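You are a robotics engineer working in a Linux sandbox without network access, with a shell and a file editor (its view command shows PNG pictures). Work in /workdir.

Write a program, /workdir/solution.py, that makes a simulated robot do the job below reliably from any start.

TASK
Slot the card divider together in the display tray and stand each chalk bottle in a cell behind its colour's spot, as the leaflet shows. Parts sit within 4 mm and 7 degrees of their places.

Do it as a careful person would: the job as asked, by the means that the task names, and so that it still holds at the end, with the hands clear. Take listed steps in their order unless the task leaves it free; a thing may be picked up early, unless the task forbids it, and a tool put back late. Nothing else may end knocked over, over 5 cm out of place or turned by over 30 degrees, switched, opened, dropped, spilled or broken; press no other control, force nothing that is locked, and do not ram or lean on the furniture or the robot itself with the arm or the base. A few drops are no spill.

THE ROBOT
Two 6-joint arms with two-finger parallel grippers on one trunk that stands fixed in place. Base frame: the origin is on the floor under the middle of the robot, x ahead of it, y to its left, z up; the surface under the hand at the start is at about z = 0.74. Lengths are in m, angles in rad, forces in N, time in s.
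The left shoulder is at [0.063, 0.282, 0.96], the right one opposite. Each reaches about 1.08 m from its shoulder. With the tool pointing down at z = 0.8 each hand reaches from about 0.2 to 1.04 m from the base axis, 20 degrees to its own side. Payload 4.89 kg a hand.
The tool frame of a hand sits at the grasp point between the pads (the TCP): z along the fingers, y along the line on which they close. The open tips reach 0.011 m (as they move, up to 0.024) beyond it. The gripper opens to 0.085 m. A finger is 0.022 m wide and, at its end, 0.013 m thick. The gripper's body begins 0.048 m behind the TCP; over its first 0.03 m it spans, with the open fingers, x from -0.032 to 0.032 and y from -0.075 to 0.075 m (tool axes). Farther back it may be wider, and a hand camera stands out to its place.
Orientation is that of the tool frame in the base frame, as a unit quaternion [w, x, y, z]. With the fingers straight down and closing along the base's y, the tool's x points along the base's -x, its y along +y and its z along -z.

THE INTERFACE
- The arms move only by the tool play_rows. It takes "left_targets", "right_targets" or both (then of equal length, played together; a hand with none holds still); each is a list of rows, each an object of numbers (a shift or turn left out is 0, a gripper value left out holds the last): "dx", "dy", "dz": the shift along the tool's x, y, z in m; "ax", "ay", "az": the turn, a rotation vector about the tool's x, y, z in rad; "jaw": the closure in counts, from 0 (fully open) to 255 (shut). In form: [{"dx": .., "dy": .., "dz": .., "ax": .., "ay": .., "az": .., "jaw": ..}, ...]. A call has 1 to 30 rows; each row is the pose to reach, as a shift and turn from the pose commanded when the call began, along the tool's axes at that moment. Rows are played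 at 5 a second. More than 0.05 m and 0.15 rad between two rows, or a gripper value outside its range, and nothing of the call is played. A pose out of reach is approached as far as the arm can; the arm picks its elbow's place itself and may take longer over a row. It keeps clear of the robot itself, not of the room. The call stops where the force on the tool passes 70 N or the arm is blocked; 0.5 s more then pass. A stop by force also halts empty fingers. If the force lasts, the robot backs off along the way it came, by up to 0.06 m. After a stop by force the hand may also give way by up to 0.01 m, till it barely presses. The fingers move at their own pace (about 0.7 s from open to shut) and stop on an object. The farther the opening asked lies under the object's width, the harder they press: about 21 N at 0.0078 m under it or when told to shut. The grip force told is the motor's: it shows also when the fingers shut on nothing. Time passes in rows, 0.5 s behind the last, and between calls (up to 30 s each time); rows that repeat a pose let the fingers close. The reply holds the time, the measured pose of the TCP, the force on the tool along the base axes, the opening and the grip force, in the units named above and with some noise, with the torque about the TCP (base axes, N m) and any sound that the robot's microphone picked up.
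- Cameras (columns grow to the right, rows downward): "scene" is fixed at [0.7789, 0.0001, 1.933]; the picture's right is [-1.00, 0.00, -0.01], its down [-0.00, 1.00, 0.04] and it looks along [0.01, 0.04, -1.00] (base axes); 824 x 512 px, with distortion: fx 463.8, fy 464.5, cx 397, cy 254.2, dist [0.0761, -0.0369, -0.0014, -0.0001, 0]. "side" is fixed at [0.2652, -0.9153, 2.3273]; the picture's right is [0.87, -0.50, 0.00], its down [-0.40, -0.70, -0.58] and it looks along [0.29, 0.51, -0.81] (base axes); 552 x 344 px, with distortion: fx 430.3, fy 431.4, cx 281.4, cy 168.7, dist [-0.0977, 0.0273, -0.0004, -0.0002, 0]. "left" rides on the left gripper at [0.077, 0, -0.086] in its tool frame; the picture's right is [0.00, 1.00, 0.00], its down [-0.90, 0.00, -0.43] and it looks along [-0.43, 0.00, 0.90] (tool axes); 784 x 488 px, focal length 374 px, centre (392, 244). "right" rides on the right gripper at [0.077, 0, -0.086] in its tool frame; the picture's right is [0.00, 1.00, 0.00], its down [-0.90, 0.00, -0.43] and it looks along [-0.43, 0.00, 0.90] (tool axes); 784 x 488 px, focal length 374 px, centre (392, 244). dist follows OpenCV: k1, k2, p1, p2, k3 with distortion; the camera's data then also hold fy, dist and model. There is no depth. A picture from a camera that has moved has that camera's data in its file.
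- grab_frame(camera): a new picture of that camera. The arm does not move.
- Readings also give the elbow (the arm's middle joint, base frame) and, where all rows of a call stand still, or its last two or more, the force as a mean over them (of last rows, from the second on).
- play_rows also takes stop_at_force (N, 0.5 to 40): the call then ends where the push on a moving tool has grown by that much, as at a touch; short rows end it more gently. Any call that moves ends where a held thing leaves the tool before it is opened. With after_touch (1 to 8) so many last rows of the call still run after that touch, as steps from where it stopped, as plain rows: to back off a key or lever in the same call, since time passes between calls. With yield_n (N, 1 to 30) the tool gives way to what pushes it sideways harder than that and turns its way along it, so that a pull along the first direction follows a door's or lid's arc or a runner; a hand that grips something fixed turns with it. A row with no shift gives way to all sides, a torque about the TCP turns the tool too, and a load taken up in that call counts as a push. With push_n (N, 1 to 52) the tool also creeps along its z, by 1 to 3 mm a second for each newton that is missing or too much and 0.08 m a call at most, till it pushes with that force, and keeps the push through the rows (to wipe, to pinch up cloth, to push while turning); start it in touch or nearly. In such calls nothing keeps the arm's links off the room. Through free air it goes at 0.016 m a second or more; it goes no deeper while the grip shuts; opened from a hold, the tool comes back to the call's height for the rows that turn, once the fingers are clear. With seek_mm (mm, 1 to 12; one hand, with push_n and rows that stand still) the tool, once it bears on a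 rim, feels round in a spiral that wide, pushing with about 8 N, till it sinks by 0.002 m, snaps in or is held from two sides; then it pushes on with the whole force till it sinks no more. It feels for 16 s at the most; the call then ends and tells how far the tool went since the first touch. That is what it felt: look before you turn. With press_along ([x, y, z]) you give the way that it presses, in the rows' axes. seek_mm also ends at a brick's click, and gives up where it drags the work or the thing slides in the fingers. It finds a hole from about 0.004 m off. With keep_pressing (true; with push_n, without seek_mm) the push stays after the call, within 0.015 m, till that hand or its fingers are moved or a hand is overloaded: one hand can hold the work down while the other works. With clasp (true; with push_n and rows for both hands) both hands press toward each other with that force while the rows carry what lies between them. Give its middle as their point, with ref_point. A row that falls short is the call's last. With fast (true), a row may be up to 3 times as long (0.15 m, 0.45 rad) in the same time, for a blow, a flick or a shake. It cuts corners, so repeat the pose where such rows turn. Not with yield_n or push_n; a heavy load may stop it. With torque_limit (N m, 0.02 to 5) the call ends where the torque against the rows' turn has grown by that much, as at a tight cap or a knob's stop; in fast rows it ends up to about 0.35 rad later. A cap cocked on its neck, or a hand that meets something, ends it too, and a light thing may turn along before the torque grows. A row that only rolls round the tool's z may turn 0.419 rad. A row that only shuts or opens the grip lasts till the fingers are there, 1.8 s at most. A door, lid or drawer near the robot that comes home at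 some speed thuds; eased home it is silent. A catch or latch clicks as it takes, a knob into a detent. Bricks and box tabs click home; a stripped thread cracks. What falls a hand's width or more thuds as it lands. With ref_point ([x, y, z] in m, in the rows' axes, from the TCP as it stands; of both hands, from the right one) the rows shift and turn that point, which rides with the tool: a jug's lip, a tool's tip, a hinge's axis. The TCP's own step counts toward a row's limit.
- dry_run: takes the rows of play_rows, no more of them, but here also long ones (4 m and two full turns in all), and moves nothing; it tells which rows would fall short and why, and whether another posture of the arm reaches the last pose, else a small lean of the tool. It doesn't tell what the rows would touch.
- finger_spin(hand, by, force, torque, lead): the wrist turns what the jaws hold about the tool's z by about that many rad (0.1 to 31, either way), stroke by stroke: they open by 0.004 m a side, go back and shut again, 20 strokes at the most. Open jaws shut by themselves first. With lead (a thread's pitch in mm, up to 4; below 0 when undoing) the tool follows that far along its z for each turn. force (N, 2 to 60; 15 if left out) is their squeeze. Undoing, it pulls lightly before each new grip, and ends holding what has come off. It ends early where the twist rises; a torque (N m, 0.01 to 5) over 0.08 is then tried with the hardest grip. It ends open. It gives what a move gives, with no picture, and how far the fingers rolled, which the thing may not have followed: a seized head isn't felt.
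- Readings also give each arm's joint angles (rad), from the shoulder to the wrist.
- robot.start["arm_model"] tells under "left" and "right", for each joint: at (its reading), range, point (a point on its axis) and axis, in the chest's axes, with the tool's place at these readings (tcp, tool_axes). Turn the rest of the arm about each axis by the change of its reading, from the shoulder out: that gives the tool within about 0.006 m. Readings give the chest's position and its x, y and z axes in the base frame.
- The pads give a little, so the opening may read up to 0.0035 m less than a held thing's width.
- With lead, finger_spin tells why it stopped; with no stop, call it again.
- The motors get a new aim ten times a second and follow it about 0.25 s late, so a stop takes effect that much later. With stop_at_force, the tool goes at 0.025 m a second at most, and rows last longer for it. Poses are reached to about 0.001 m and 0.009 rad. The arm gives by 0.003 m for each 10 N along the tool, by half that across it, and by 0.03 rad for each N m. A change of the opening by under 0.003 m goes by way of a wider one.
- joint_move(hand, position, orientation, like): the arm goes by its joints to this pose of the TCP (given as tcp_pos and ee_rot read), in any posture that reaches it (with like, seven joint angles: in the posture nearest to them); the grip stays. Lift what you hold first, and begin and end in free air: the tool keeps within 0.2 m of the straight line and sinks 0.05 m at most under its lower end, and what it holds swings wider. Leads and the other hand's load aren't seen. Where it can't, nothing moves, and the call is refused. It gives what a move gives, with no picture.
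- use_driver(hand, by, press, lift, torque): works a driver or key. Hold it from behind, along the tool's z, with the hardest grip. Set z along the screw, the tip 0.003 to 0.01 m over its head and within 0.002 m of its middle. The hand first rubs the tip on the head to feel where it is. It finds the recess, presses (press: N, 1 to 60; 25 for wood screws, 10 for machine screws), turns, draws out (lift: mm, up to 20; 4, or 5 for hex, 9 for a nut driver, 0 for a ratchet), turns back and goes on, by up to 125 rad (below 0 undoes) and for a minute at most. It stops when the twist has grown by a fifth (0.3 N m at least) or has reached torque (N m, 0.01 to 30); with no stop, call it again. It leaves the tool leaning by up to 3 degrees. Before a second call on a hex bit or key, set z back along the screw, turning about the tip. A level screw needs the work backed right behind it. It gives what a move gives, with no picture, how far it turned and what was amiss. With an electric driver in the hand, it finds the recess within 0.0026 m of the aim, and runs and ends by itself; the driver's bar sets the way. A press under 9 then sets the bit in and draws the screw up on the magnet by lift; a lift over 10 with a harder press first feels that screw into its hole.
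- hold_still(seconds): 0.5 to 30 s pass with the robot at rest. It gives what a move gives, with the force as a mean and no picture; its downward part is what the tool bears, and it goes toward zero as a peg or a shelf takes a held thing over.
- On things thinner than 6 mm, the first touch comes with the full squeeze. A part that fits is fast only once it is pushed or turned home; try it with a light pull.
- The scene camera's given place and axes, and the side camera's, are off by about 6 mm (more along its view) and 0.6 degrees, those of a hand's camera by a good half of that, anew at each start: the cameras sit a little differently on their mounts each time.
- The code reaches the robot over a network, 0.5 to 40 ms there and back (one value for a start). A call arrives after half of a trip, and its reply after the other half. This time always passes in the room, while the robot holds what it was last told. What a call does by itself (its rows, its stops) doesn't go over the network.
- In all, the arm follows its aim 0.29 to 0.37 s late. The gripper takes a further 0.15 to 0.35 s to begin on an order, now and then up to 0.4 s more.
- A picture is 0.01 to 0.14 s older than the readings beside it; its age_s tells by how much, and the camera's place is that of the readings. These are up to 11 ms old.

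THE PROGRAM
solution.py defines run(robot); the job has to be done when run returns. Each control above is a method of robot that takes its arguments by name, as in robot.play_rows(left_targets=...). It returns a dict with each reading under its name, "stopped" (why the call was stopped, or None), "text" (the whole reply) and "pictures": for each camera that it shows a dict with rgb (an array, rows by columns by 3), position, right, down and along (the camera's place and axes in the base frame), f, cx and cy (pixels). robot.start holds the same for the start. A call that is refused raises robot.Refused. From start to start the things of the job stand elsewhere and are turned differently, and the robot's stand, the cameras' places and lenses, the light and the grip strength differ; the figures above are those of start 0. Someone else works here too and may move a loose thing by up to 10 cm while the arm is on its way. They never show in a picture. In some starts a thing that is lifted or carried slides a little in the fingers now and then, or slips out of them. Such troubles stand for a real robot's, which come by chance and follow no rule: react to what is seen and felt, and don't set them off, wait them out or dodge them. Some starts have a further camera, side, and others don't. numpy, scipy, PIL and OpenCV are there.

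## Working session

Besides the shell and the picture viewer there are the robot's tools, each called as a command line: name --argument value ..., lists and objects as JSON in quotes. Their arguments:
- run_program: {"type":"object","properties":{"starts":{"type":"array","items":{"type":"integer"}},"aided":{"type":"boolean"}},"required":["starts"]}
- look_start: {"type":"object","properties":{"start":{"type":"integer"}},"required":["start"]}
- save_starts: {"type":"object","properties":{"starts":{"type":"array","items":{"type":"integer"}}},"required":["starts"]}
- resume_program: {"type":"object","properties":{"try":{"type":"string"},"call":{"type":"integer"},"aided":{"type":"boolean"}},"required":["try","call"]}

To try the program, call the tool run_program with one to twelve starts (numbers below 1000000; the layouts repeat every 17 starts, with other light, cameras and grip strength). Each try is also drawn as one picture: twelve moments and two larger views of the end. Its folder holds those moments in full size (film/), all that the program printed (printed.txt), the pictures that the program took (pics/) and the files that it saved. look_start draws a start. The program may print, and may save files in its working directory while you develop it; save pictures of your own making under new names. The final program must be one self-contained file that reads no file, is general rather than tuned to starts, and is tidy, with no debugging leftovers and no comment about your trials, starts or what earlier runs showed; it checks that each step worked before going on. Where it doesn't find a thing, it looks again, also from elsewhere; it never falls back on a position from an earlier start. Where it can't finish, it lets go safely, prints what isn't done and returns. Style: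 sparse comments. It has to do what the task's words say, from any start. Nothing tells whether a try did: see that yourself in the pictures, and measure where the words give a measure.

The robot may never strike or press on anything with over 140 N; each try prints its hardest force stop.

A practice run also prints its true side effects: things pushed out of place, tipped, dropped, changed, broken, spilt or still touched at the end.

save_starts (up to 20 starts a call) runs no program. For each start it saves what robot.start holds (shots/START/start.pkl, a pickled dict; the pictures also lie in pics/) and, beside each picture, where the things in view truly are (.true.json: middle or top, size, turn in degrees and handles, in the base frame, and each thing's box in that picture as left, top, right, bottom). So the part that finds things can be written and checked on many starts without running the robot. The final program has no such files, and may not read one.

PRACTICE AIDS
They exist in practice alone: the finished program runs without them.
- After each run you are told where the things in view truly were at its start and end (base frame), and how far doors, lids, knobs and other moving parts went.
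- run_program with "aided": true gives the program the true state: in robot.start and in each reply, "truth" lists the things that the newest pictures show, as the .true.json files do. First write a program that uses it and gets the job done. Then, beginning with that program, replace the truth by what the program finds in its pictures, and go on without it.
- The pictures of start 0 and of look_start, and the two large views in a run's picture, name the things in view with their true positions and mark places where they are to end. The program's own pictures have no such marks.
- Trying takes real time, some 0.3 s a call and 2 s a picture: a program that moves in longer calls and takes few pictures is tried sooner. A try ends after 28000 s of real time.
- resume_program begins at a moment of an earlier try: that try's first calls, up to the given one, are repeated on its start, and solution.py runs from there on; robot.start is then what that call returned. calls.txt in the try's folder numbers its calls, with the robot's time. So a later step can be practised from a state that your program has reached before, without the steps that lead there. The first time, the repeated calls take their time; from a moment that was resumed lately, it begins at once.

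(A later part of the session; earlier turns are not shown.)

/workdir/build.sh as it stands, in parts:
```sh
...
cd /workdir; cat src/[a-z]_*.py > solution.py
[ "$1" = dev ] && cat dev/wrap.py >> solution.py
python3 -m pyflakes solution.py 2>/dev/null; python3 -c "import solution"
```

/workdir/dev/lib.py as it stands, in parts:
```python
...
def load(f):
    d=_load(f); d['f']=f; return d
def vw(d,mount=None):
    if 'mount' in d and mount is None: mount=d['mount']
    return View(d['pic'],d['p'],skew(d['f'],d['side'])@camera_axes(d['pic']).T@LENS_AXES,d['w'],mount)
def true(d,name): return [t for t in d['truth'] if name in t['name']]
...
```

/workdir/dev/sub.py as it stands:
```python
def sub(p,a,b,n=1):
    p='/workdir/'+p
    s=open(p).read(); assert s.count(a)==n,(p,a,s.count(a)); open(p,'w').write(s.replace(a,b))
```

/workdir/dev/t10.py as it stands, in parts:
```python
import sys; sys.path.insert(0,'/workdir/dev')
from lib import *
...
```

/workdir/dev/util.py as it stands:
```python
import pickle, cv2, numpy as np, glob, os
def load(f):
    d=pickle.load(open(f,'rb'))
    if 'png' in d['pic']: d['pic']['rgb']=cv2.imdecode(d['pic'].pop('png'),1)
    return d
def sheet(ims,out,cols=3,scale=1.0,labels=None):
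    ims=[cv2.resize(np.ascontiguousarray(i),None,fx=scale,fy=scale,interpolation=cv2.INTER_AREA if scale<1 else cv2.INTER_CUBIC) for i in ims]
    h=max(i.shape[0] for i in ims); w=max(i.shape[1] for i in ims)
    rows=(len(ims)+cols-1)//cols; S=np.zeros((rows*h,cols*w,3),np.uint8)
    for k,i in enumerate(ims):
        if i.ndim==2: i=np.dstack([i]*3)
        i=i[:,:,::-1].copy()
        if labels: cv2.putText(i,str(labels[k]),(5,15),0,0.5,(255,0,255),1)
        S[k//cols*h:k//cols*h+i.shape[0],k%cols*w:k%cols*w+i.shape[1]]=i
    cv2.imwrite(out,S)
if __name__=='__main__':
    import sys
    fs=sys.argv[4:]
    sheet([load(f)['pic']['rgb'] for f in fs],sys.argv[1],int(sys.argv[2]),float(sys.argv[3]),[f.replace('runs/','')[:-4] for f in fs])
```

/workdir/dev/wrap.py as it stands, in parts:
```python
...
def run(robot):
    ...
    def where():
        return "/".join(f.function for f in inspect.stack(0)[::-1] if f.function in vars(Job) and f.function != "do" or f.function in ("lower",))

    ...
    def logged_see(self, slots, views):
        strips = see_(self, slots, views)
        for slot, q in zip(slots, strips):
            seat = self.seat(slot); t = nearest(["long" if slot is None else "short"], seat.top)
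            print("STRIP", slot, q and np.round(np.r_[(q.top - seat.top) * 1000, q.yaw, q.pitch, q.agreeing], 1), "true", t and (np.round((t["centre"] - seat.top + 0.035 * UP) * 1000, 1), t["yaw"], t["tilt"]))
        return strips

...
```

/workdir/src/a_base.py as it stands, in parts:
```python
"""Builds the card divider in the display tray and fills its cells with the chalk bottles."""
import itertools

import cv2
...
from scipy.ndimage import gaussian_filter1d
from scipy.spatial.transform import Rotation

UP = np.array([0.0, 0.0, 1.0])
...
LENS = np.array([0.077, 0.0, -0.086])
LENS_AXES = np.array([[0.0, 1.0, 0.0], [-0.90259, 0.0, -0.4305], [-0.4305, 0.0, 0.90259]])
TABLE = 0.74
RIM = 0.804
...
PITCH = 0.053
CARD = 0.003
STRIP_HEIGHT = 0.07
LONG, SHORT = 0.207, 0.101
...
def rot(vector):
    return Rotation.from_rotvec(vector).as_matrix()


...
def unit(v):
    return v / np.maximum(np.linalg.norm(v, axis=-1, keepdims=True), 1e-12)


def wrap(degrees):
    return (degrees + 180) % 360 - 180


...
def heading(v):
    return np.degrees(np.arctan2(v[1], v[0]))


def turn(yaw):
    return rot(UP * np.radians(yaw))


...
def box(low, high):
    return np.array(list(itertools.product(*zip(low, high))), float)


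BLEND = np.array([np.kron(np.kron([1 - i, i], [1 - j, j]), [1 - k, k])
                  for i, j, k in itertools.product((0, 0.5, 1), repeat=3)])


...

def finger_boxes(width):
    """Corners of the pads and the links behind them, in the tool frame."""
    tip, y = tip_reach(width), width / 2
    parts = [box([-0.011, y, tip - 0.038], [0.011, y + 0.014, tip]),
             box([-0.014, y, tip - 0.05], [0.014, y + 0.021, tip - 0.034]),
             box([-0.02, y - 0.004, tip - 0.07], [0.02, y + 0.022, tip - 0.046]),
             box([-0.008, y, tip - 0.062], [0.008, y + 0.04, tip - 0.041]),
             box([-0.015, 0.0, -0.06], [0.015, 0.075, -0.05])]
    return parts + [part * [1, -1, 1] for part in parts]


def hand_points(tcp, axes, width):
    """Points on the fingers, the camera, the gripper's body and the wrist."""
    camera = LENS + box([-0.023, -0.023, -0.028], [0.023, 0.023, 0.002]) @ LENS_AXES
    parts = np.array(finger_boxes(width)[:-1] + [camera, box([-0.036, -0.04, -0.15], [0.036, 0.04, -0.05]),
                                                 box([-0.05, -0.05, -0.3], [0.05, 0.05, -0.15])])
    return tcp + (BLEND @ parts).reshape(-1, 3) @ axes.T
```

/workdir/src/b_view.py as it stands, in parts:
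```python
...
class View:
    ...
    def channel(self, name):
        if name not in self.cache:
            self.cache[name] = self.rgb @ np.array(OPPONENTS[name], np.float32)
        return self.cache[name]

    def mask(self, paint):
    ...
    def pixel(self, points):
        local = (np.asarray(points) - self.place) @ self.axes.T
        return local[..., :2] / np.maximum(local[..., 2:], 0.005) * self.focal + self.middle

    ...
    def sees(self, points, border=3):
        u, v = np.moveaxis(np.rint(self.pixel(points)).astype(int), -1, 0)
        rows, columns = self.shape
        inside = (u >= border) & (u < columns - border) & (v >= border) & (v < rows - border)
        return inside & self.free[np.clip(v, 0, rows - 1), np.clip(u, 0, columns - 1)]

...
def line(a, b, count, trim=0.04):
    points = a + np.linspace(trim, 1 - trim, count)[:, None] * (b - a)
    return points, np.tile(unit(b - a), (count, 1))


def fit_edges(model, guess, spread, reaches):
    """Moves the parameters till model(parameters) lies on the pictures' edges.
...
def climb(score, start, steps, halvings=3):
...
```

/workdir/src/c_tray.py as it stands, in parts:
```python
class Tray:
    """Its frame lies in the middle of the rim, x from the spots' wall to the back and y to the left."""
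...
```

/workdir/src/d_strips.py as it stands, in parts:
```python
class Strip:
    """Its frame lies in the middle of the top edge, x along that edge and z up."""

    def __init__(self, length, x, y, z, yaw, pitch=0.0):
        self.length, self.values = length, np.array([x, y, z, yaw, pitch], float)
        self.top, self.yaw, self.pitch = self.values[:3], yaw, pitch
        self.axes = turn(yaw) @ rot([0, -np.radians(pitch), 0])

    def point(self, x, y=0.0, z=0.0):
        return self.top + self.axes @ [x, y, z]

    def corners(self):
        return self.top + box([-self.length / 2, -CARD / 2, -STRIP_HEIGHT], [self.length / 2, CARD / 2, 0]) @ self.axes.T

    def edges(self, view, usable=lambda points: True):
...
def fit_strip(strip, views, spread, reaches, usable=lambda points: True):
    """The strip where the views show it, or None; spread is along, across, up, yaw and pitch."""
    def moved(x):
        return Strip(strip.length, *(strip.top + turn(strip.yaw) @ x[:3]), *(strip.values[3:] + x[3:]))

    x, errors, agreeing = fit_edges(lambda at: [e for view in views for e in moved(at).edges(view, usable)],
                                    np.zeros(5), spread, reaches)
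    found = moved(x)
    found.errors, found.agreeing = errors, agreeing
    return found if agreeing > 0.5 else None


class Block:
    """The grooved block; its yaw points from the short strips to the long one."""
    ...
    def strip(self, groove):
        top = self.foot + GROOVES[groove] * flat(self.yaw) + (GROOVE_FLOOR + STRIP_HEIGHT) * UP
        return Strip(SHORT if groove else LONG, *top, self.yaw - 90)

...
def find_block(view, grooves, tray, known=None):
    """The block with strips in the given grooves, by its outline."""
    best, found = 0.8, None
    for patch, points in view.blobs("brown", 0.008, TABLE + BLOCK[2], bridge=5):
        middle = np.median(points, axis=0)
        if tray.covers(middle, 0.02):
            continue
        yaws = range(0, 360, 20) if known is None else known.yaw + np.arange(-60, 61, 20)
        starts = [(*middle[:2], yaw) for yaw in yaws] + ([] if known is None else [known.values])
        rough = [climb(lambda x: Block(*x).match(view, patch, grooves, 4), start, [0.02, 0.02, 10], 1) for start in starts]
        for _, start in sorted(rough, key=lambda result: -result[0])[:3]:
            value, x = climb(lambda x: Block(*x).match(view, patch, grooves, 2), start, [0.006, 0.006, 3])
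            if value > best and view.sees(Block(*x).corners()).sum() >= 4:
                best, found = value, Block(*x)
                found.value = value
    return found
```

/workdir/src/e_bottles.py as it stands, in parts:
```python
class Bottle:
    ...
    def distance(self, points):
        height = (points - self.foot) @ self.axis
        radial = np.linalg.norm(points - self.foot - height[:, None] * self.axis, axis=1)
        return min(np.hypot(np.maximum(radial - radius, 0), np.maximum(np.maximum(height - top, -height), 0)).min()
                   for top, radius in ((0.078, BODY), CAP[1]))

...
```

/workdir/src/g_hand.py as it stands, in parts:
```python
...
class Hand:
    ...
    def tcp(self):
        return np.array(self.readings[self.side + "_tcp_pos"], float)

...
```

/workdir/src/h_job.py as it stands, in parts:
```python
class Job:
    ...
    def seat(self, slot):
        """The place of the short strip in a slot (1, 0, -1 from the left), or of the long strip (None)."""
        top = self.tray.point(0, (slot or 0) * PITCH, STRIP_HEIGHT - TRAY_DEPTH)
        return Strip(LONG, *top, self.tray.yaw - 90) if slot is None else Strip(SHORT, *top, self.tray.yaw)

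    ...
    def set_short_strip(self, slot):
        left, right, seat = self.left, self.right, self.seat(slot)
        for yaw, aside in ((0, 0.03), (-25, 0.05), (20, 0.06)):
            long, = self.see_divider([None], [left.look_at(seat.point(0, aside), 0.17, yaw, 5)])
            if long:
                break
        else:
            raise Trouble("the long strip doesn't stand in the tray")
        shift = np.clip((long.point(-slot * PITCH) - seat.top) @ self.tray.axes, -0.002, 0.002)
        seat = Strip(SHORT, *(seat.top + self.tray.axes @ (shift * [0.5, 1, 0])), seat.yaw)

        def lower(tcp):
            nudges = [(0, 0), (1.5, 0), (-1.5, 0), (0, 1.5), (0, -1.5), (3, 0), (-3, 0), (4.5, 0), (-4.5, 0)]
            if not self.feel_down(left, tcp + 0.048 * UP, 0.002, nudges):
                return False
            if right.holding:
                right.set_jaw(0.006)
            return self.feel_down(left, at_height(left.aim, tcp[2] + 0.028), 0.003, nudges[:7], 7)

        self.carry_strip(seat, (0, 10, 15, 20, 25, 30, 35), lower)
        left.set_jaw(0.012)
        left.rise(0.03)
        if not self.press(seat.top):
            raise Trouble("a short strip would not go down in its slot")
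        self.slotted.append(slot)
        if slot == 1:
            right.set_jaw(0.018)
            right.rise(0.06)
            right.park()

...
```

View /workdir/v/a.png

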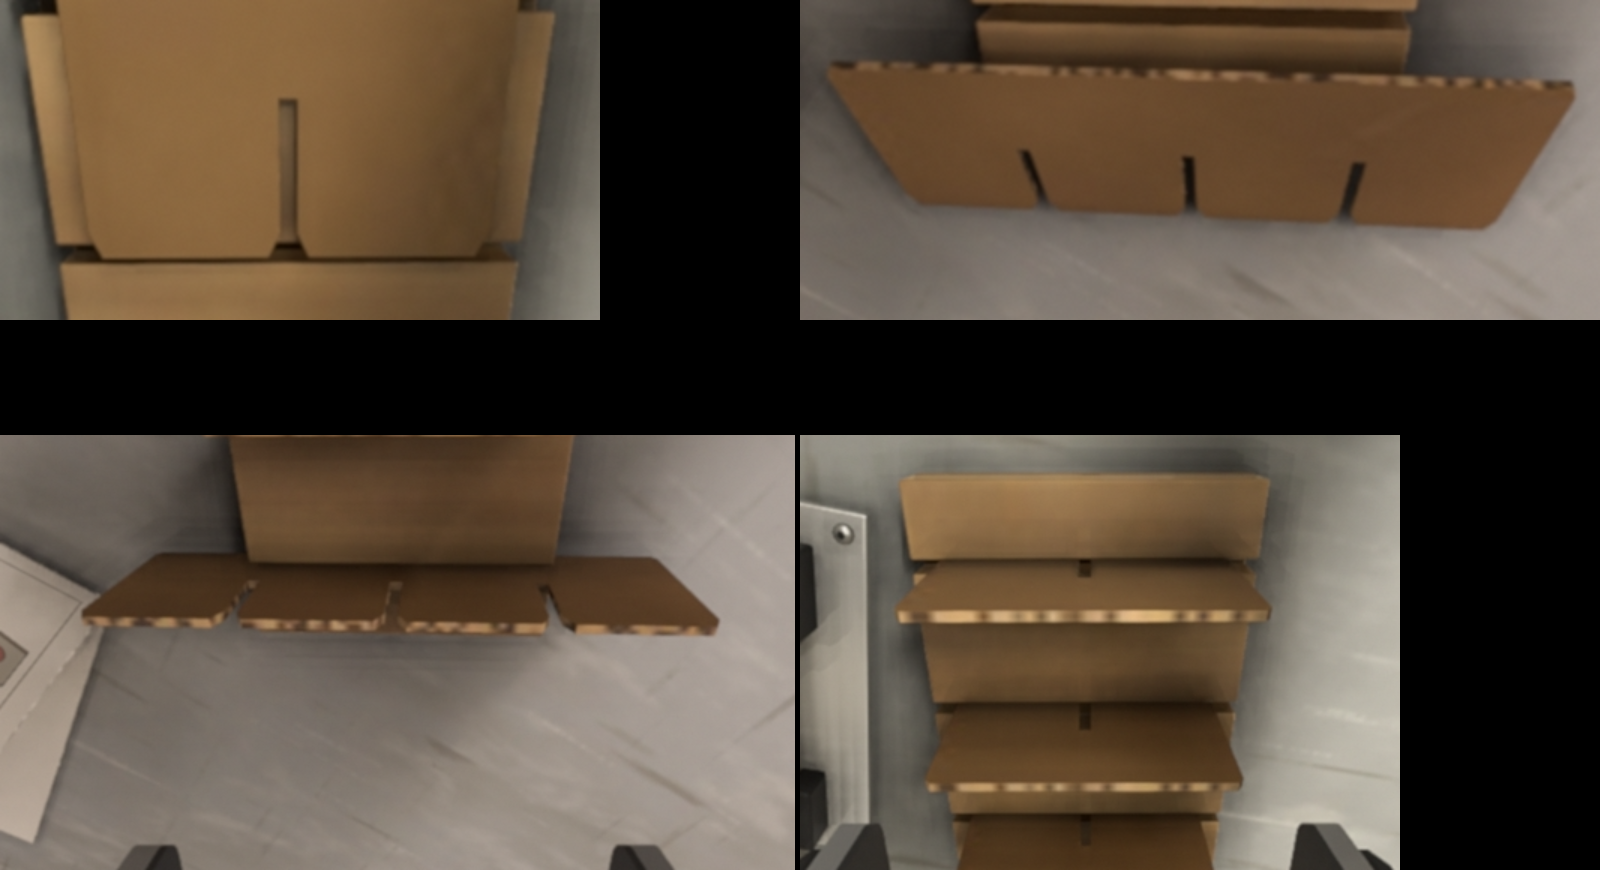

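```bash
cd /workdir && cp -r src src_v1 && python3 - <<'E'
import sys; sys.path.insert(0,'dev')
from sub import sub
sub('src/d_strips.py','''    def __init__(self, length, x, y, z, yaw, pitch=0.0):
        self.length, self.values = length, np.array([x, y, z, yaw, pitch], float)
        self.top, self.yaw, self.pitch = self.values[:3], yaw, pitch
        self.axes = turn(yaw) @ rot([0, -np.radians(pitch), 0])

    def point(self, x, y=0.0, z=0.0):
        return self.top + self.axes @ [x, y, z]

    def corners(self):
        return self.top + box([-self.length / 2, -CARD / 2, -STRIP_HEIGHT], [self.length / 2, CARD / 2, 0]) @ self.axes.T
''','''    def __init__(self, length, top, axes):
        self.length, self.top, self.axes = length, top, axes
        self.middle = self.point(0, 0, -STRIP_HEIGHT / 2)
        self.yaw, self.pitch = heading(axes[:, 0]), np.degrees(np.arcsin(np.clip(axes[2, 0], -1, 1)))

    def point(self, x, y=0.0, z=0.0):
        return self.top + self.axes @ [x, y, z]

    def moved(self, shift, degrees=(0, 0, 0)):
        return Strip(self.length, self.point(*shift), self.axes @ rot(np.radians(degrees)))

    def near(self, other, leeway):
        """Whether both take the same room, whichever way round."""
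        return np.linalg.norm(self.corners()[:, None] - other.corners(), axis=2).min(axis=1).max() < leeway

    def corners(self):
        half = np.array([self.length, CARD, STRIP_HEIGHT]) / 2
        return self.middle + box(-half, half) @ self.axes.T
''')
sub('src/d_strips.py','''        return Strip(strip.length, *(strip.top + turn(strip.yaw) @ x[:3]), *(strip.values[3:] + x[3:]))
''','''        return strip.moved(x[:3], (0, x[4], x[3]))
''')
sub('src/d_strips.py','''    x, errors, agreeing = fit_edges(lambda at: [e for view in views for e in moved(at).edges(view, usable)],
                                    np.zeros(5), spread, reaches)
    found = moved(x)
    found.errors, found.agreeing = errors, agreeing
    return found if agreeing > 0.5 else None''','''    x, _, agreeing = fit_edges(lambda at: [e for view in views for e in moved(at).edges(view, usable)],
                               np.zeros(5), spread, reaches)
    return moved(x) if agreeing > 0.5 else None''')
sub('src/d_strips.py','return Strip(SHORT if groove else LONG, *top, self.yaw - 90)','return Strip(SHORT if groove else LONG, top, turn(self.yaw - 90))')
sub('src/d_strips.py','''                found.value = value
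''','')
sub('src/h_job.py','return Strip(LONG, *top, self.tray.yaw - 90) if slot is None else Strip(SHORT, *top, self.tray.yaw)','return Strip(LONG, top, turn(self.tray.yaw - 90)) if slot is None else Strip(SHORT, top, self.tray.axes)')
sub('src/h_job.py','seat = Strip(SHORT, *(seat.top + self.tray.axes @ (shift * [0.5, 1, 0])), seat.yaw)','seat = seat.moved(shift * [0.5, 1, 0])')
sub('dev/wrap.py',', q.pitch, q.agreeing]',', q.pitch]')
E
cat > src/f_strays.py <<'E'
class Lines:
    """The straight edges in and around a view's card, and how far each pixel is from one of each direction."""

    DIRECTIONS = 16

    def __init__(self, view):
        self.view = view
        self.card = view.mask("brown")
        beside = (cv2.dilate(self.card.astype(np.uint8), np.ones((9, 9), np.uint8)) > 0) & view.free
        images = 6 * (view.channel("shade") - 145), 3 * (view.channel("brown") + 10)
        found = [cv2.createLineSegmentDetector(scale=1.0, quant=3.0).detect(np.clip(image, 0, 255).astype(np.uint8))[0]
                 for image in images]
        ends = np.concatenate([np.zeros((0, 1, 4))] + [part for part in found if part is not None]).reshape(-1, 2, 2)
        ends = ends[np.linalg.norm(ends[:, 1] - ends[:, 0], axis=1) > 9]
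        self.ends = ends[self.at(beside, ends[:, :1] + np.linspace(0, 1, 9)[:, None] * np.diff(ends, axis=1)).mean(axis=1) > 0.5]
        self.distance = np.empty((self.DIRECTIONS, *view.shape), np.float32)
        for k in range(self.DIRECTIONS):
            image = np.ones(view.shape, np.uint8)
            apart = (self.direction(self.ends[:, 1] - self.ends[:, 0]) - k + 1) % self.DIRECTIONS
            cv2.polylines(image, list(np.rint(self.ends[apart < 2] * 16).astype(np.int32)), False, 0, shift=4)
            self.distance[k] = cv2.distanceTransform(image, cv2.DIST_L2, 3)

    def direction(self, along):
        return np.arctan2(along[..., 1], along[..., 0]) / np.pi * self.DIRECTIONS

    def at(self, image, pixels, *layer):
        u, v = np.moveaxis(np.clip(np.rint(pixels).astype(int), 0, np.array(self.view.shape[::-1]) - 1), -1, 0)
        return image[(*layer, v, u)]

    def support(self, points, tangents, leeway):
        """From 0 to 1, how well an edge shows at each point; a third where the point is out of sight."""
        pixels = self.view.pixel(points)
        k = np.rint(self.direction(self.view.pixel(points + 1e-3 * tangents) - pixels)).astype(int) % self.DIRECTIONS
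        return np.where(self.view.sees(points), 1 / (1 + (self.at(self.distance, pixels, k) / leeway) ** 2), 1 / 3)

    def on_card(self, points):
        return np.where(self.view.sees(points), self.at(self.card, self.view.pixel(points)), 0.8)


def edges_in_space(pictures):
    """The ends of the straight edges that two views fix and the others bear out."""
    found = []
    for a, b in itertools.permutations(pictures, 2):
        rays = a.view.rays(a.ends[np.linalg.norm(a.ends[:, 1] - a.ends[:, 0], axis=1) > 20])
        planes = unit(np.cross(*np.moveaxis(b.view.rays(b.ends), 1, 0)))
        slopes = np.einsum("iek,jk->ije", rays, planes)
        depths = (planes @ (b.view.place - a.view.place))[:, None] / np.where(np.abs(slopes) > 0.1, slopes, 1e-9)
        ends = (a.view.place + depths[..., None] * rays[:, None]).reshape(-1, 2, 3)
        found.append(ends[np.all(np.abs(ends[..., 2] - TABLE - 0.055) < 0.06, axis=1)])
    ends = np.concatenate(found)
    along = np.diff(ends, axis=1)
    points = ends[:, :1] + np.linspace(0.1, 0.9, 7)[:, None] * along
    support = np.mean([picture.support(points, unit(along), 2) for picture in pictures], axis=(0, 2))
    order = np.argsort(-support * np.linalg.norm(along[:, 0], axis=1) ** 0.3)
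    kept = np.zeros((0, 2, 3))
    for edge in ends[order][support[order] > 0.45]:
        ways = unit(np.diff(kept, axis=1))
        if len(kept) < 80 and not np.any(np.linalg.norm(np.cross(edge - kept[:, :1], ways), axis=2).max(axis=1) < 0.004):
            kept = np.concatenate([kept, edge[None]])
    return kept


def outline(length, spacing):
    """Points on a strip's outline and slots with their tangents, and points on its face; all in its own frame."""
    x, z = length / 2, -STRIP_HEIGHT
    lines = [(-x, 0, x, 0), (-x, z, x, z), (-x, 0, -x, z), (x, 0, x, z)]
    lines += [(0, z, 0, z / 2)] if length == SHORT else [(k * PITCH, 0, k * PITCH, z / 2) for k in (-1, 0, 1)]
    parts = []
    for k, (x0, z0, x1, z1) in enumerate(lines):
        size = np.hypot(x1 - x0, z1 - z0)
        for side in (0,) if k < 4 else (-0.002, 0.002):
            parts.append(line(np.array([x0 + side, 0, z0]), np.array([x1 + side, 0, z1]), round(size / spacing), 0.006 / size))
    face = [(along, 0, up) for along in np.linspace(0.01 - x, x - 0.01, 4) for up in (-0.01, z / 2, z + 0.01)]
    return *(np.concatenate(part) for part in zip(*parts)), np.array(face)


def likeness(shape, tops, axes, pictures, leeway):
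    """How much the pictures look like a strip in each of these poses."""
    points, tangents, face = (part @ np.swapaxes(axes, -1, -2) for part in shape)
    points, face = points + tops[..., None, :], face + tops[..., None, :]
    return np.mean([p.support(points, tangents, leeway).mean(axis=-1) + 0.5 * p.on_card(face).mean(axis=-1) - 0.5
                    for p in pictures], axis=0)


def fit_loose_strip(strip, pictures, leeways=(4, 1.5)):
    """The strip moved to where the pictures show it, and its likeness there."""
    shape = outline(strip.length, 0.004)
    for leeway in leeways:
        def score(x):
            moved = strip.moved(x[:3], x[3:])
            return likeness(shape, moved.top, moved.axes, pictures, leeway)

        value, x = climb(score, np.zeros(6), leeway * np.array([0.001, 0.001, 0.001, 1.2, 0.6, 0.6]), 2)
        strip = strip.moved(x[:3], x[3:])
    return value, strip


def find_loose_strip(length, views, others):
    """A strip in any pose, apart from the other ones; None if there is none."""
    pictures = [Lines(view) for view in views]
    shape, guesses = outline(length, 0.014), []
    for ends in edges_in_space(pictures):
        along, spare = unit(ends[1] - ends[0]), abs(length - np.linalg.norm(ends[1] - ends[0])) / 2
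        first = np.stack([along, *np.linalg.svd(along[None])[2][1:]], axis=1)
        first[:, 2] = np.cross(first[:, 0], first[:, 1])
        spun = first @ rot(np.radians(np.arange(0, 360, 5))[:, None] * [1, 0, 0])
        slides = ends.mean(axis=0) + np.linspace(-spare, spare, 1 + int(spare / 0.004))[:, None] * along
        axes = np.tile(spun, (2 * len(slides), 1, 1))
        tops = np.concatenate([(slides[:, None] + rise * spun[:, :, 2]).reshape(-1, 3) for rise in (0, STRIP_HEIGHT)])
        lowest = tops[:, 2] - np.abs(axes[:, 2, 0]) * length / 2 - np.maximum(axes[:, 2, 2], 0) * STRIP_HEIGHT
        tops, axes = tops[lowest > TABLE - 0.006], axes[lowest > TABLE - 0.006]
        values = likeness(shape, tops, axes, pictures, 4)
        guesses += [(values[k], Strip(length, tops[k], axes[k])) for k in np.argsort(-values)[:12]]
    tried, fits = list(others), [(0.0, None)]
    for _, guess in sorted(guesses, key=lambda pair: -pair[0]):
        if len(fits) < 10 and not any(guess.near(other, 0.012) for other in tried):
            tried.append(guess)
            for start in (guess, guess.moved((0, 0, -STRIP_HEIGHT), (180, 0, 0))):
                fits.append(fit_loose_strip(start, pictures))
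    return sorted([f for f in fits if f[1] is None or not any(f[1].near(other, 0.008) for other in others)], key=lambda pair: -pair[0])


E
cat > dev/s1.py <<'E'
import sys,re,time,ast; sys.path.insert(0,'dev')
from lib import *
def cases():
    for r in sorted(glob.glob('runs/020_start*')):
        L=open(r+'/log.txt').read().split('\n')
        b=[l for l in L if l.startswith('BLOCK')][0]; bl,tr=[ast.literal_eval(x) for x in re.findall(r'\[.*?\]',b)]
        prev=None
        for l in L:
            if l.startswith('LANDED'):
                n=int(l.split()[1]); ds=[load(glob.glob(f'{r}/{k:03d}_*')[0]) for k in range(n-4,n+1)]
                yield r,n,ds,Block(*bl),Tray(*tr),ast.literal_eval(re.findall(r'\[.*?\]',l)[0])
def tstrip(t):
    # rough: ignores pitch
    outs=[]
    for s in (1,-1):
        ax=turn(t['yaw'])@rot([np.radians(s*t['tilt']),0,0]); outs.append(Strip(t['size'][0],np.array(t['centre'])+0.035*ax[:,2],ax))
    return outs
if __name__=='__main__':
    seen={}
    ims=[];labs=[]
    for k,(r,n,ds,block,tray,grooves) in enumerate(cases()):
        T=true(ds[-1],'strip')
        old=seen.setdefault(r,[block.strip(g).middle for g in range(4)])
        length=LONG if grooves==[1,2,3] or len(grooves)==3 else SHORT
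        cand=[t for t in T if abs(t['size'][0]-length)<0.01 and not any(np.linalg.norm(np.array(t['centre'])-block.strip(g).middle)<0.006 for g in grooves)]
        if len(sys.argv)>1 and str(k) not in sys.argv[1:]: continue
        V=[vw(d) for d in ds]; t0=time.time()
        fits=find_loose_strip(length,V,[block.strip(g) for g in grooves])
        v,s=fits[0]
        if s is None: print(k,r,n,'none'); continue
        t=min(cand,key=lambda t:np.linalg.norm(np.array(t['centre'])-s.middle))
        wrong=[f[0] for f in fits if f[1] and min(np.linalg.norm(np.array(q['centre'])-f[1].middle) for q in cand)>0.006]
        flip=[f[0] for f in fits if f[1] and f[1].near(s,0.008) and f[1].axes[:,2]@s.axes[:,2]<0]
        print(k,r[9:],n,'L' if length==LONG else 's','v %.2f'%v,'flip %.2f'%max(flip,default=0),'wrong %.2f'%max(wrong,default=0),'err',np.round((s.middle-t['centre'])*1000,1),'yaw %.0f/%.0f'%(s.yaw,t['yaw']),'tilt %.0f/%d'%(np.degrees(np.arccos(s.axes[2,2])),t['tilt']),'pitch %.0f'%s.pitch,'%.1fs'%(time.time()-t0))
        if len(sys.argv)>1:
            for view in V:
                im=np.clip(view.rgb,0,255).astype(np.uint8).copy()
                cv2.polylines(im,list(np.rint(Lines(view).ends*16).astype(np.int32)),False,(0,0,255),shift=4)
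                for p in view.pixel(s.top+outline(length,0.004)[0]@s.axes.T): cv2.circle(im,(int(round(p[0])),int(round(p[1]))),1,(0,255,0),-1)
                c=np.clip(view.pixel(np.array(t['centre'])).astype(int),(160,130),(624,358)); ims.append(im[c[1]-130:c[1]+130,c[0]-160:c[0]+160]); labs.append(k)
    if ims: sheet(ims,'v/a.png',5,1,labs)
E
python3 dev/s1.py
```

```text
0 start0 19 L v 0.79 flip 0.57 wrong 0.00 err [0.5 0.2 0.9] yaw -75/-74 tilt 113/115 pitch 1 13.7s
1 start0 26 s v 0.65 flip 0.55 wrong 0.65 err [227.7  48.7 -42.6] yaw -75/-63 tilt 67/0 pitch 0 6.9s
2 start0 33 s v 0.87 flip 0.72 wrong 0.50 err [0.3 0.9 1. ] yaw 151/-29 tilt 115/115 pitch 0 7.8s
3 start0 40 s v 0.78 flip 0.62 wrong 0.72 err [-1.2 -0.   3.6] yaw 106/-73 tilt 91/90 pitch -0 6.8s
4 start1 19 L v 0.85 flip 0.60 wrong 0.00 err [-0.   0.9  0.7] yaw -70/-70 tilt 114/117 pitch 0 16.8s
5 start1 26 s v 0.93 flip 0.77 wrong 0.00 err [-0.4 -0.4  1.4] yaw -14/-14 tilt 86/86 pitch 1 8.0s
6 start1 33 s v 0.73 flip 0.60 wrong 0.73 err [205.1  18.9  -7.1] yaw -69/-68 tilt 65/90 pitch -1 7.6s
7 start1 40 s v 0.76 flip 0.64 wrong 0.71 err [-0.6 -0.6  1.5] yaw -13/-14 tilt 86/86 pitch 2 7.1s
8 start10 21 s v 0.87 flip 0.71 wrong 0.00 err [-1.  -0.2  0.9] yaw 89/-91 tilt 117/118 pitch -1 7.0s
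9 start10 28 s v 0.85 flip 0.68 wrong 0.00 err [-1.  -0.4  0.9] yaw -91/-91 tilt 117/118 pitch 0 7.2s
10 start10 35 s v 0.69 flip 0.52 wrong 0.45 err [-0.   0.2  2.8] yaw 90/-90 tilt 89/90 pitch -0 7.9s
11 start2 21 s v 0.72 flip 0.66 wrong 0.00 err [-2.2 -0.  -0.1] yaw 72/-108 tilt 1/0 pitch 1 9.5s
12 start2 30 s v 0.76 flip 0.66 wrong 0.55 err [-0.9  1.4  0.5] yaw -108/-107 tilt 118/118 pitch -1 10.0s
13 start2 37 s v 0.68 flip 0.55 wrong 0.62 err [ 0.2 -1.2  0.3] yaw 180/0 tilt 39/39 pitch -0 10.8s
14 start3 19 L v 0.67 flip 0.50 wrong 0.00 err [-0.3 -0.2 -0.1] yaw 82/-98 tilt 2/0 pitch 1 17.9s
15 start3 26 s v 0.86 flip 0.72 wrong 0.00 err [-1.2  0.3  0.6] yaw 83/-98 tilt 60/58 pitch 0 10.9s
16 start3 44 s v 0.72 flip 0.64 wrong 0.49 err [-0.2  0.2  1. ] yaw -33/-32 tilt 39/36 pitch 33 13.7s
17 start4 21 s v 0.70 flip 0.64 wrong 0.00 err [-2.1  0.9  2. ] yaw 74/-106 tilt 4/0 pitch -3 11.3s
18 start4 30 s v 0.74 flip 0.64 wrong 0.59 err [-0.4  0.9  0.8] yaw 75/-104 tilt 114/113 pitch 0 12.3s
19 start4 37 s v 0.80 flip 0.65 wrong 0.00 err [-0.6  0.2  1.5] yaw -103/-104 tilt 86/86 pitch 0 13.3s
20 start5 19 L v 0.58 flip 0.46 wrong 0.49 err [ 0.1 -0.3  1. ] yaw 88/-92 tilt 6/6 pitch 5 18.5s
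21 start5 26 s v 0.73 flip 0.64 wrong 0.59 err [-0.8  1.1  3.1] yaw -2/-1 tilt 48/51 pitch 1 11.6s
22 start5 33 s v 0.56 flip 0.56 wrong 0.56 err [ -0.2  26.1 -17. ] yaw 175/-95 tilt 86/0 pitch -3 9.5s
23 start5 40 s v 0.73 flip 0.58 wrong 0.49 err [0.2 0.6 2. ] yaw -96/-96 tilt 89/90 pitch -0 9.2s
24 start6 19 L v 0.80 flip 0.57 wrong 0.00 err [-0.9 -0.5  1.1] yaw 90/-90 tilt 90/90 pitch 23 11.9s
25 start6 26 s v 0.87 flip 0.71 wrong 0.57 err [-0.7 -0.2  0.8] yaw -69/-69 tilt 111/112 pitch 1 6.8s
26 start6 33 s v 0.80 flip 0.65 wrong 0.65 err [-0.2 -0.3  0.9] yaw 164/-15 tilt 67/65 pitch -9 8.1s
27 start6 40 s v 0.85 flip 0.71 wrong 0.67 err [-0.3 -0.1  1.3] yaw 123/-57 tilt 116/117 pitch 2 7.5s
28 start7 19 L v 0.62 flip 0.49 wrong 0.00 err [-1.6  0.6  0.4] yaw 72/-108 tilt 1/0 pitch -0 16.1s
29 start7 26 s v 0.88 flip 0.72 wrong 0.00 err [-0.9 -0.6  0.9] yaw -56/-55 tilt 110/110 pitch 4 8.9s
30 start7 33 s v 0.86 flip 0.72 wrong 0.00 err [-1.6  0.7  0.8] yaw 72/-108 tilt 60/59 pitch 1 10.2s
31 start9 21 s v 0.89 flip 0.73 wrong 0.00 err [-1.   0.   0.8] yaw -111/-111 tilt 118/119 pitch 0 10.8s
32 start9 28 s v 0.82 flip 0.68 wrong 0.52 err [-1.  -0.1  0.8] yaw -111/-111 tilt 116/117 pitch -1 7.6s
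33 start9 35 s v 0.70 flip 0.61 wrong 0.54 err [-1.5  0.5 -0.1] yaw -112/-112 tilt 0/0 pitch 0 7.9s<string>:658: RuntimeWarning: overflow encountered in square
```

```bash
cd /workdir && cat > dev/s2.py <<'E'
import sys,re,ast; sys.path.insert(0,'dev')
from lib import *
r='runs/020_start0'
b=[l for l in open(r+'/log.txt') if l.startswith('BLOCK')][0]; bl,tr=[ast.literal_eval(x) for x in re.findall(r'\[.*?\]',b)]
tray=Tray(*tr); m=load(glob.glob(r+'/012_*')[0])['mount']
ims=[]
for k in (7,9,10,11):
    v=vw(load(glob.glob(f'{r}/{k:03d}_*')[0]),m); im=np.clip(v.rgb,0,255).astype(np.uint8).copy()
    for grow,z,c in ((0.032,0.745,(0,255,0)),(0.018,0.762,(255,0,0))):
        P=tray.corners(z-RIM,grow); cv2.polylines(im,[np.rint(v.pixel(P)).astype(np.int32)],True,c,1)
    ims.append(im)
sheet(ims,'v/a.png',2,1)
E
python3 dev/s2.py
```

```text
(no output)
```

View /workdir/v/a.png

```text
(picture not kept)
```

```bash
cd /workdir && ls src src_v1 && wc -l src/*.py && cat dev/sub.py && sed -n 1,45p src/d_strips.py
```

```text
src:
a_base.py
b_view.py
c_tray.py
d_strips.py
e_bottles.py
f_strays.py
g_hand.py
h_job.py

src_v1:
a_base.py
b_view.py
c_tray.py
d_strips.py
e_bottles.py
g_hand.py
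h_job.py
  117 src/a_base.py
  216 src/b_view.py
  102 src/c_tray.py
   81 src/d_strips.py
  108 src/e_bottles.py
  122 src/f_strays.py
  194 src/g_hand.py
  448 src/h_job.py
 1388 total
def sub(p,a,b,n=1):
    p='/workdir/'+p
    s=open(p).read(); assert s.count(a)==n,(p,a,s.count(a)); open(p,'w').write(s.replace(a,b))


class Strip:
    """Its frame lies in the middle of the top edge, x along that edge and z up."""

    def __init__(self, length, top, axes):
        self.length, self.top, self.axes = length, top, axes
        self.middle = self.point(0, 0, -STRIP_HEIGHT / 2)
        self.yaw, self.pitch = heading(axes[:, 0]), np.degrees(np.arcsin(np.clip(axes[2, 0], -1, 1)))

    def point(self, x, y=0.0, z=0.0):
        return self.top + self.axes @ [x, y, z]

    def moved(self, shift, degrees=(0, 0, 0)):
        return Strip(self.length, self.point(*shift), self.axes @ rot(np.radians(degrees)))

    def near(self, other, leeway):
        """Whether both take the same room, whichever way round."""
        return np.linalg.norm(self.corners()[:, None] - other.corners(), axis=2).min(axis=1).max() < leeway

    def corners(self):
        half = np.array([self.length, CARD, STRIP_HEIGHT]) / 2
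        return self.middle + box(-half, half) @ self.axes.T

    def edges(self, view, usable=lambda points: True):
        half = self.length / 2
        points, tangents = line(self.point(0.004 - half), self.point(half - 0.004), round(self.length * 1000) - 7, 0)
        found = [Crest(view, points, tangents, points + CARD * self.axes[:, 1], "light", usable(points))]
        ahead, aside, _ = (view.place - self.top) @ self.axes
        for end in (-half, half):
            face = np.sign(aside) * np.sign(half - ahead * np.sign(end)) * CARD / 2
            points, tangents = line(self.point(end, face, -0.004), self.point(end, face, -0.018), 12, 0)
            found.append(Edge(view, points, tangents, self.point(0, face, -0.01), "brown",
                              usable(points) & (abs(aside) > 0.03)))
        return found


def fit_strip(strip, views, spread, reaches, usable=lambda points: True):
    """The strip where the views show it, or None; spread is along, across, up, yaw and pitch."""
    def moved(x):
        return strip.moved(x[:3], (0, x[4], x[3]))

    x, _, agreeing = fit_edges(lambda at: [e for view in views for e in moved(at).edges(view, usable)],
                               np.zeros(5), spread, reaches)
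    return moved(x) if agreeing > 0.5 else None
```

```bash
cd /workdir && python3 - <<'E'
import pickle,glob
f=sorted(glob.glob('shots/*/start.pkl'))[0]
d=pickle.load(open(f,'rb'))
for s in ('left','right'):
    m=d['arm_model'][s]
    print(s,[ (j['at'],j['range']) for j in (m['joints'] if isinstance(m,dict) and 'joints' in m else m)])
E
python3 - <<'E'
import sys; sys.path.insert(0,'/workdir/dev')
from sub import sub
sub('src/a_base.py','from scipy.spatial.transform import Rotation\n','from scipy.spatial import cKDTree\nfrom scipy.spatial.transform import Rotation\n')
sub('src/a_base.py','''BLEND = np.array([np.kron(np.kron([1 - i, i], [1 - j, j]), [1 - k, k])
                  for i, j, k in itertools.product((0, 0.5, 1), repeat=3)])
''','''def skin(corners, spacing=0.006):
    """Points on the faces of a box."""
    sides = corners[[4, 2, 1]] - corners[0]
    steps = [np.linspace(0, 1, 2 + int(np.linalg.norm(side) / spacing)) for side in sides]
    shares = np.stack(np.meshgrid(*steps), axis=-1).reshape(-1, 3)
    return corners[0] + shares[np.any(shares % 1 == 0, axis=1)] @ sides
''')
s=open('/workdir/src/a_base.py').read()
s=s[:s.index('def hand_points')]+'''@functools.lru_cache(None)
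def hand_boxes(*widths):
    """The fingers at these openings, the camera, the gripper's body and the wrist."""
    camera = LENS + box([-0.023, -0.023, -0.028], [0.023, 0.023, 0.002]) @ LENS_AXES
    fingers = [part for width in widths for part in finger_boxes(width, knuckles=False)]
    return np.array(fingers + [camera, box([-0.036, -0.04, -0.15], [0.036, 0.04, -0.05]),
                               box([-0.05, -0.05, -0.3], [0.05, 0.05, -0.15])])


def hand_room(tcp, axes, widths, points):
    """The least gap, up to 0.02 m, between the hand and the points or the table."""
    parts, local = hand_boxes(*widths), (points - tcp) @ axes
    local = local[np.all(np.abs(local - [0.03, 0, -0.13]) < [0.11, 0.11, 0.18], axis=1)]
    gaps = [np.maximum(part.min(axis=0) - local, local - part.max(axis=0)).max(axis=1).min(initial=0.02) for part in parts]
    return min(*gaps, tcp[2] + (parts @ axes[2]).min() - TABLE)


'''
s=s.replace('import itertools\n','import functools\nimport itertools\n')
s=s.replace('def finger_boxes(width):','def finger_boxes(width, knuckles=True):')
s=s.replace('''             box([-0.008, y, tip - 0.062], [0.008, y + 0.04, tip - 0.041]),
             box([-0.015, 0.0, -0.06], [0.015, 0.075, -0.05])]
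''','''             box([-0.008, y, tip - 0.062], [0.008, y + 0.04, tip - 0.041])]
    parts += [box([-0.015, 0.0, -0.06], [0.015, 0.075, -0.05])] * knuckles
''')
open('/workdir/src/a_base.py','w').write(s)
E
grep -n "finger_boxes" -A3 dev/aided2.py | head -5; tail -32 src/a_base.py
```

```text
def tip_reach(width):
    return 0.011 + 0.013 * np.sqrt(max(0.0, 1 - (width / 0.0856) ** 2))


def finger_boxes(width, knuckles=True):
    """Corners of the pads and the links behind them, in the tool frame."""
    tip, y = tip_reach(width), width / 2
    parts = [box([-0.011, y, tip - 0.038], [0.011, y + 0.014, tip]),
             box([-0.014, y, tip - 0.05], [0.014, y + 0.021, tip - 0.034]),
             box([-0.02, y - 0.004, tip - 0.07], [0.02, y + 0.022, tip - 0.046]),
             box([-0.008, y, tip - 0.062], [0.008, y + 0.04, tip - 0.041])]
    parts += [box([-0.015, 0.0, -0.06], [0.015, 0.075, -0.05])] * knuckles
    return parts + [part * [1, -1, 1] for part in parts]


@functools.lru_cache(None)
def hand_boxes(*widths):
    """The fingers at these openings, the camera, the gripper's body and the wrist."""
    camera = LENS + box([-0.023, -0.023, -0.028], [0.023, 0.023, 0.002]) @ LENS_AXES
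    fingers = [part for width in widths for part in finger_boxes(width, knuckles=False)]
    return np.array(fingers + [camera, box([-0.036, -0.04, -0.15], [0.036, 0.04, -0.05]),
                               box([-0.05, -0.05, -0.3], [0.05, 0.05, -0.15])])


def hand_room(tcp, axes, widths, points):
    """The least gap, up to 0.02 m, between the hand and the points or the table."""
    parts, local = hand_boxes(*widths), (points - tcp) @ axes
    local = local[np.all(np.abs(local - [0.03, 0, -0.13]) < [0.11, 0.11, 0.18], axis=1)]
    gaps = [np.maximum(part.min(axis=0) - local, local - part.max(axis=0)).max(axis=1).min(initial=0.02) for part in parts]
    return min(*gaps, tcp[2] + (parts @ axes[2]).min() - TABLE)

Traceback (most recent call last):
  File "<stdin>", line 6, in <module>
TypeError: string indices must be integers, not 'str'
```

```bash
cd /workdir && python3 - <<'E'
import pickle,glob
f=sorted(glob.glob('shots/*/start.pkl'))[0]
d=pickle.load(open(f,'rb'))
m=d['arm_model']['left']
print(str(m)[:1300])
E
```

```text
{'at': [-0.02059, 0.10489, 0.0, 1.70013, 1.80537, 1.57045, -0.02077], 'range': [[-2.96706, 2.96706], [-1.65806, 1.95477], [0.0, 0.0], [0.03491, 2.86234], [-1.15192, 4.76475], [-2.96706, 2.96706], [-3.05433, 3.05433]], 'point': [[0.06, 0.42, 0.0], [0.0628, 0.282, 0.0], [0.0628, 0.282, 0.0], [0.1047, 0.4139, 0.4227], [0.4859, 0.4218, 0.3317], [0.4885, 0.2948, 0.3317], [0.5885, 0.2968, 0.2317]], 'axis': [[0.0, 0.0, -1.0], [-0.0206, 0.9998, 0.0], [0.0, 0.0, 0.0], [-0.0206, 0.9998, 0.0], [0.0206, -0.9998, 0.0], [0.9998, 0.0206, 0.0003], [-0.0003, 0.0003, 1.0]], 'slides': [False, False, False, False, False, False, False], 'tcp': [0.5885, 0.2968, 0.0897], 'tool_axes': [[-1.0, 0.0002, -0.0003], [0.0002, 1.0, -0.0003], [0.0003, -0.0003, -1.0]]}
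```

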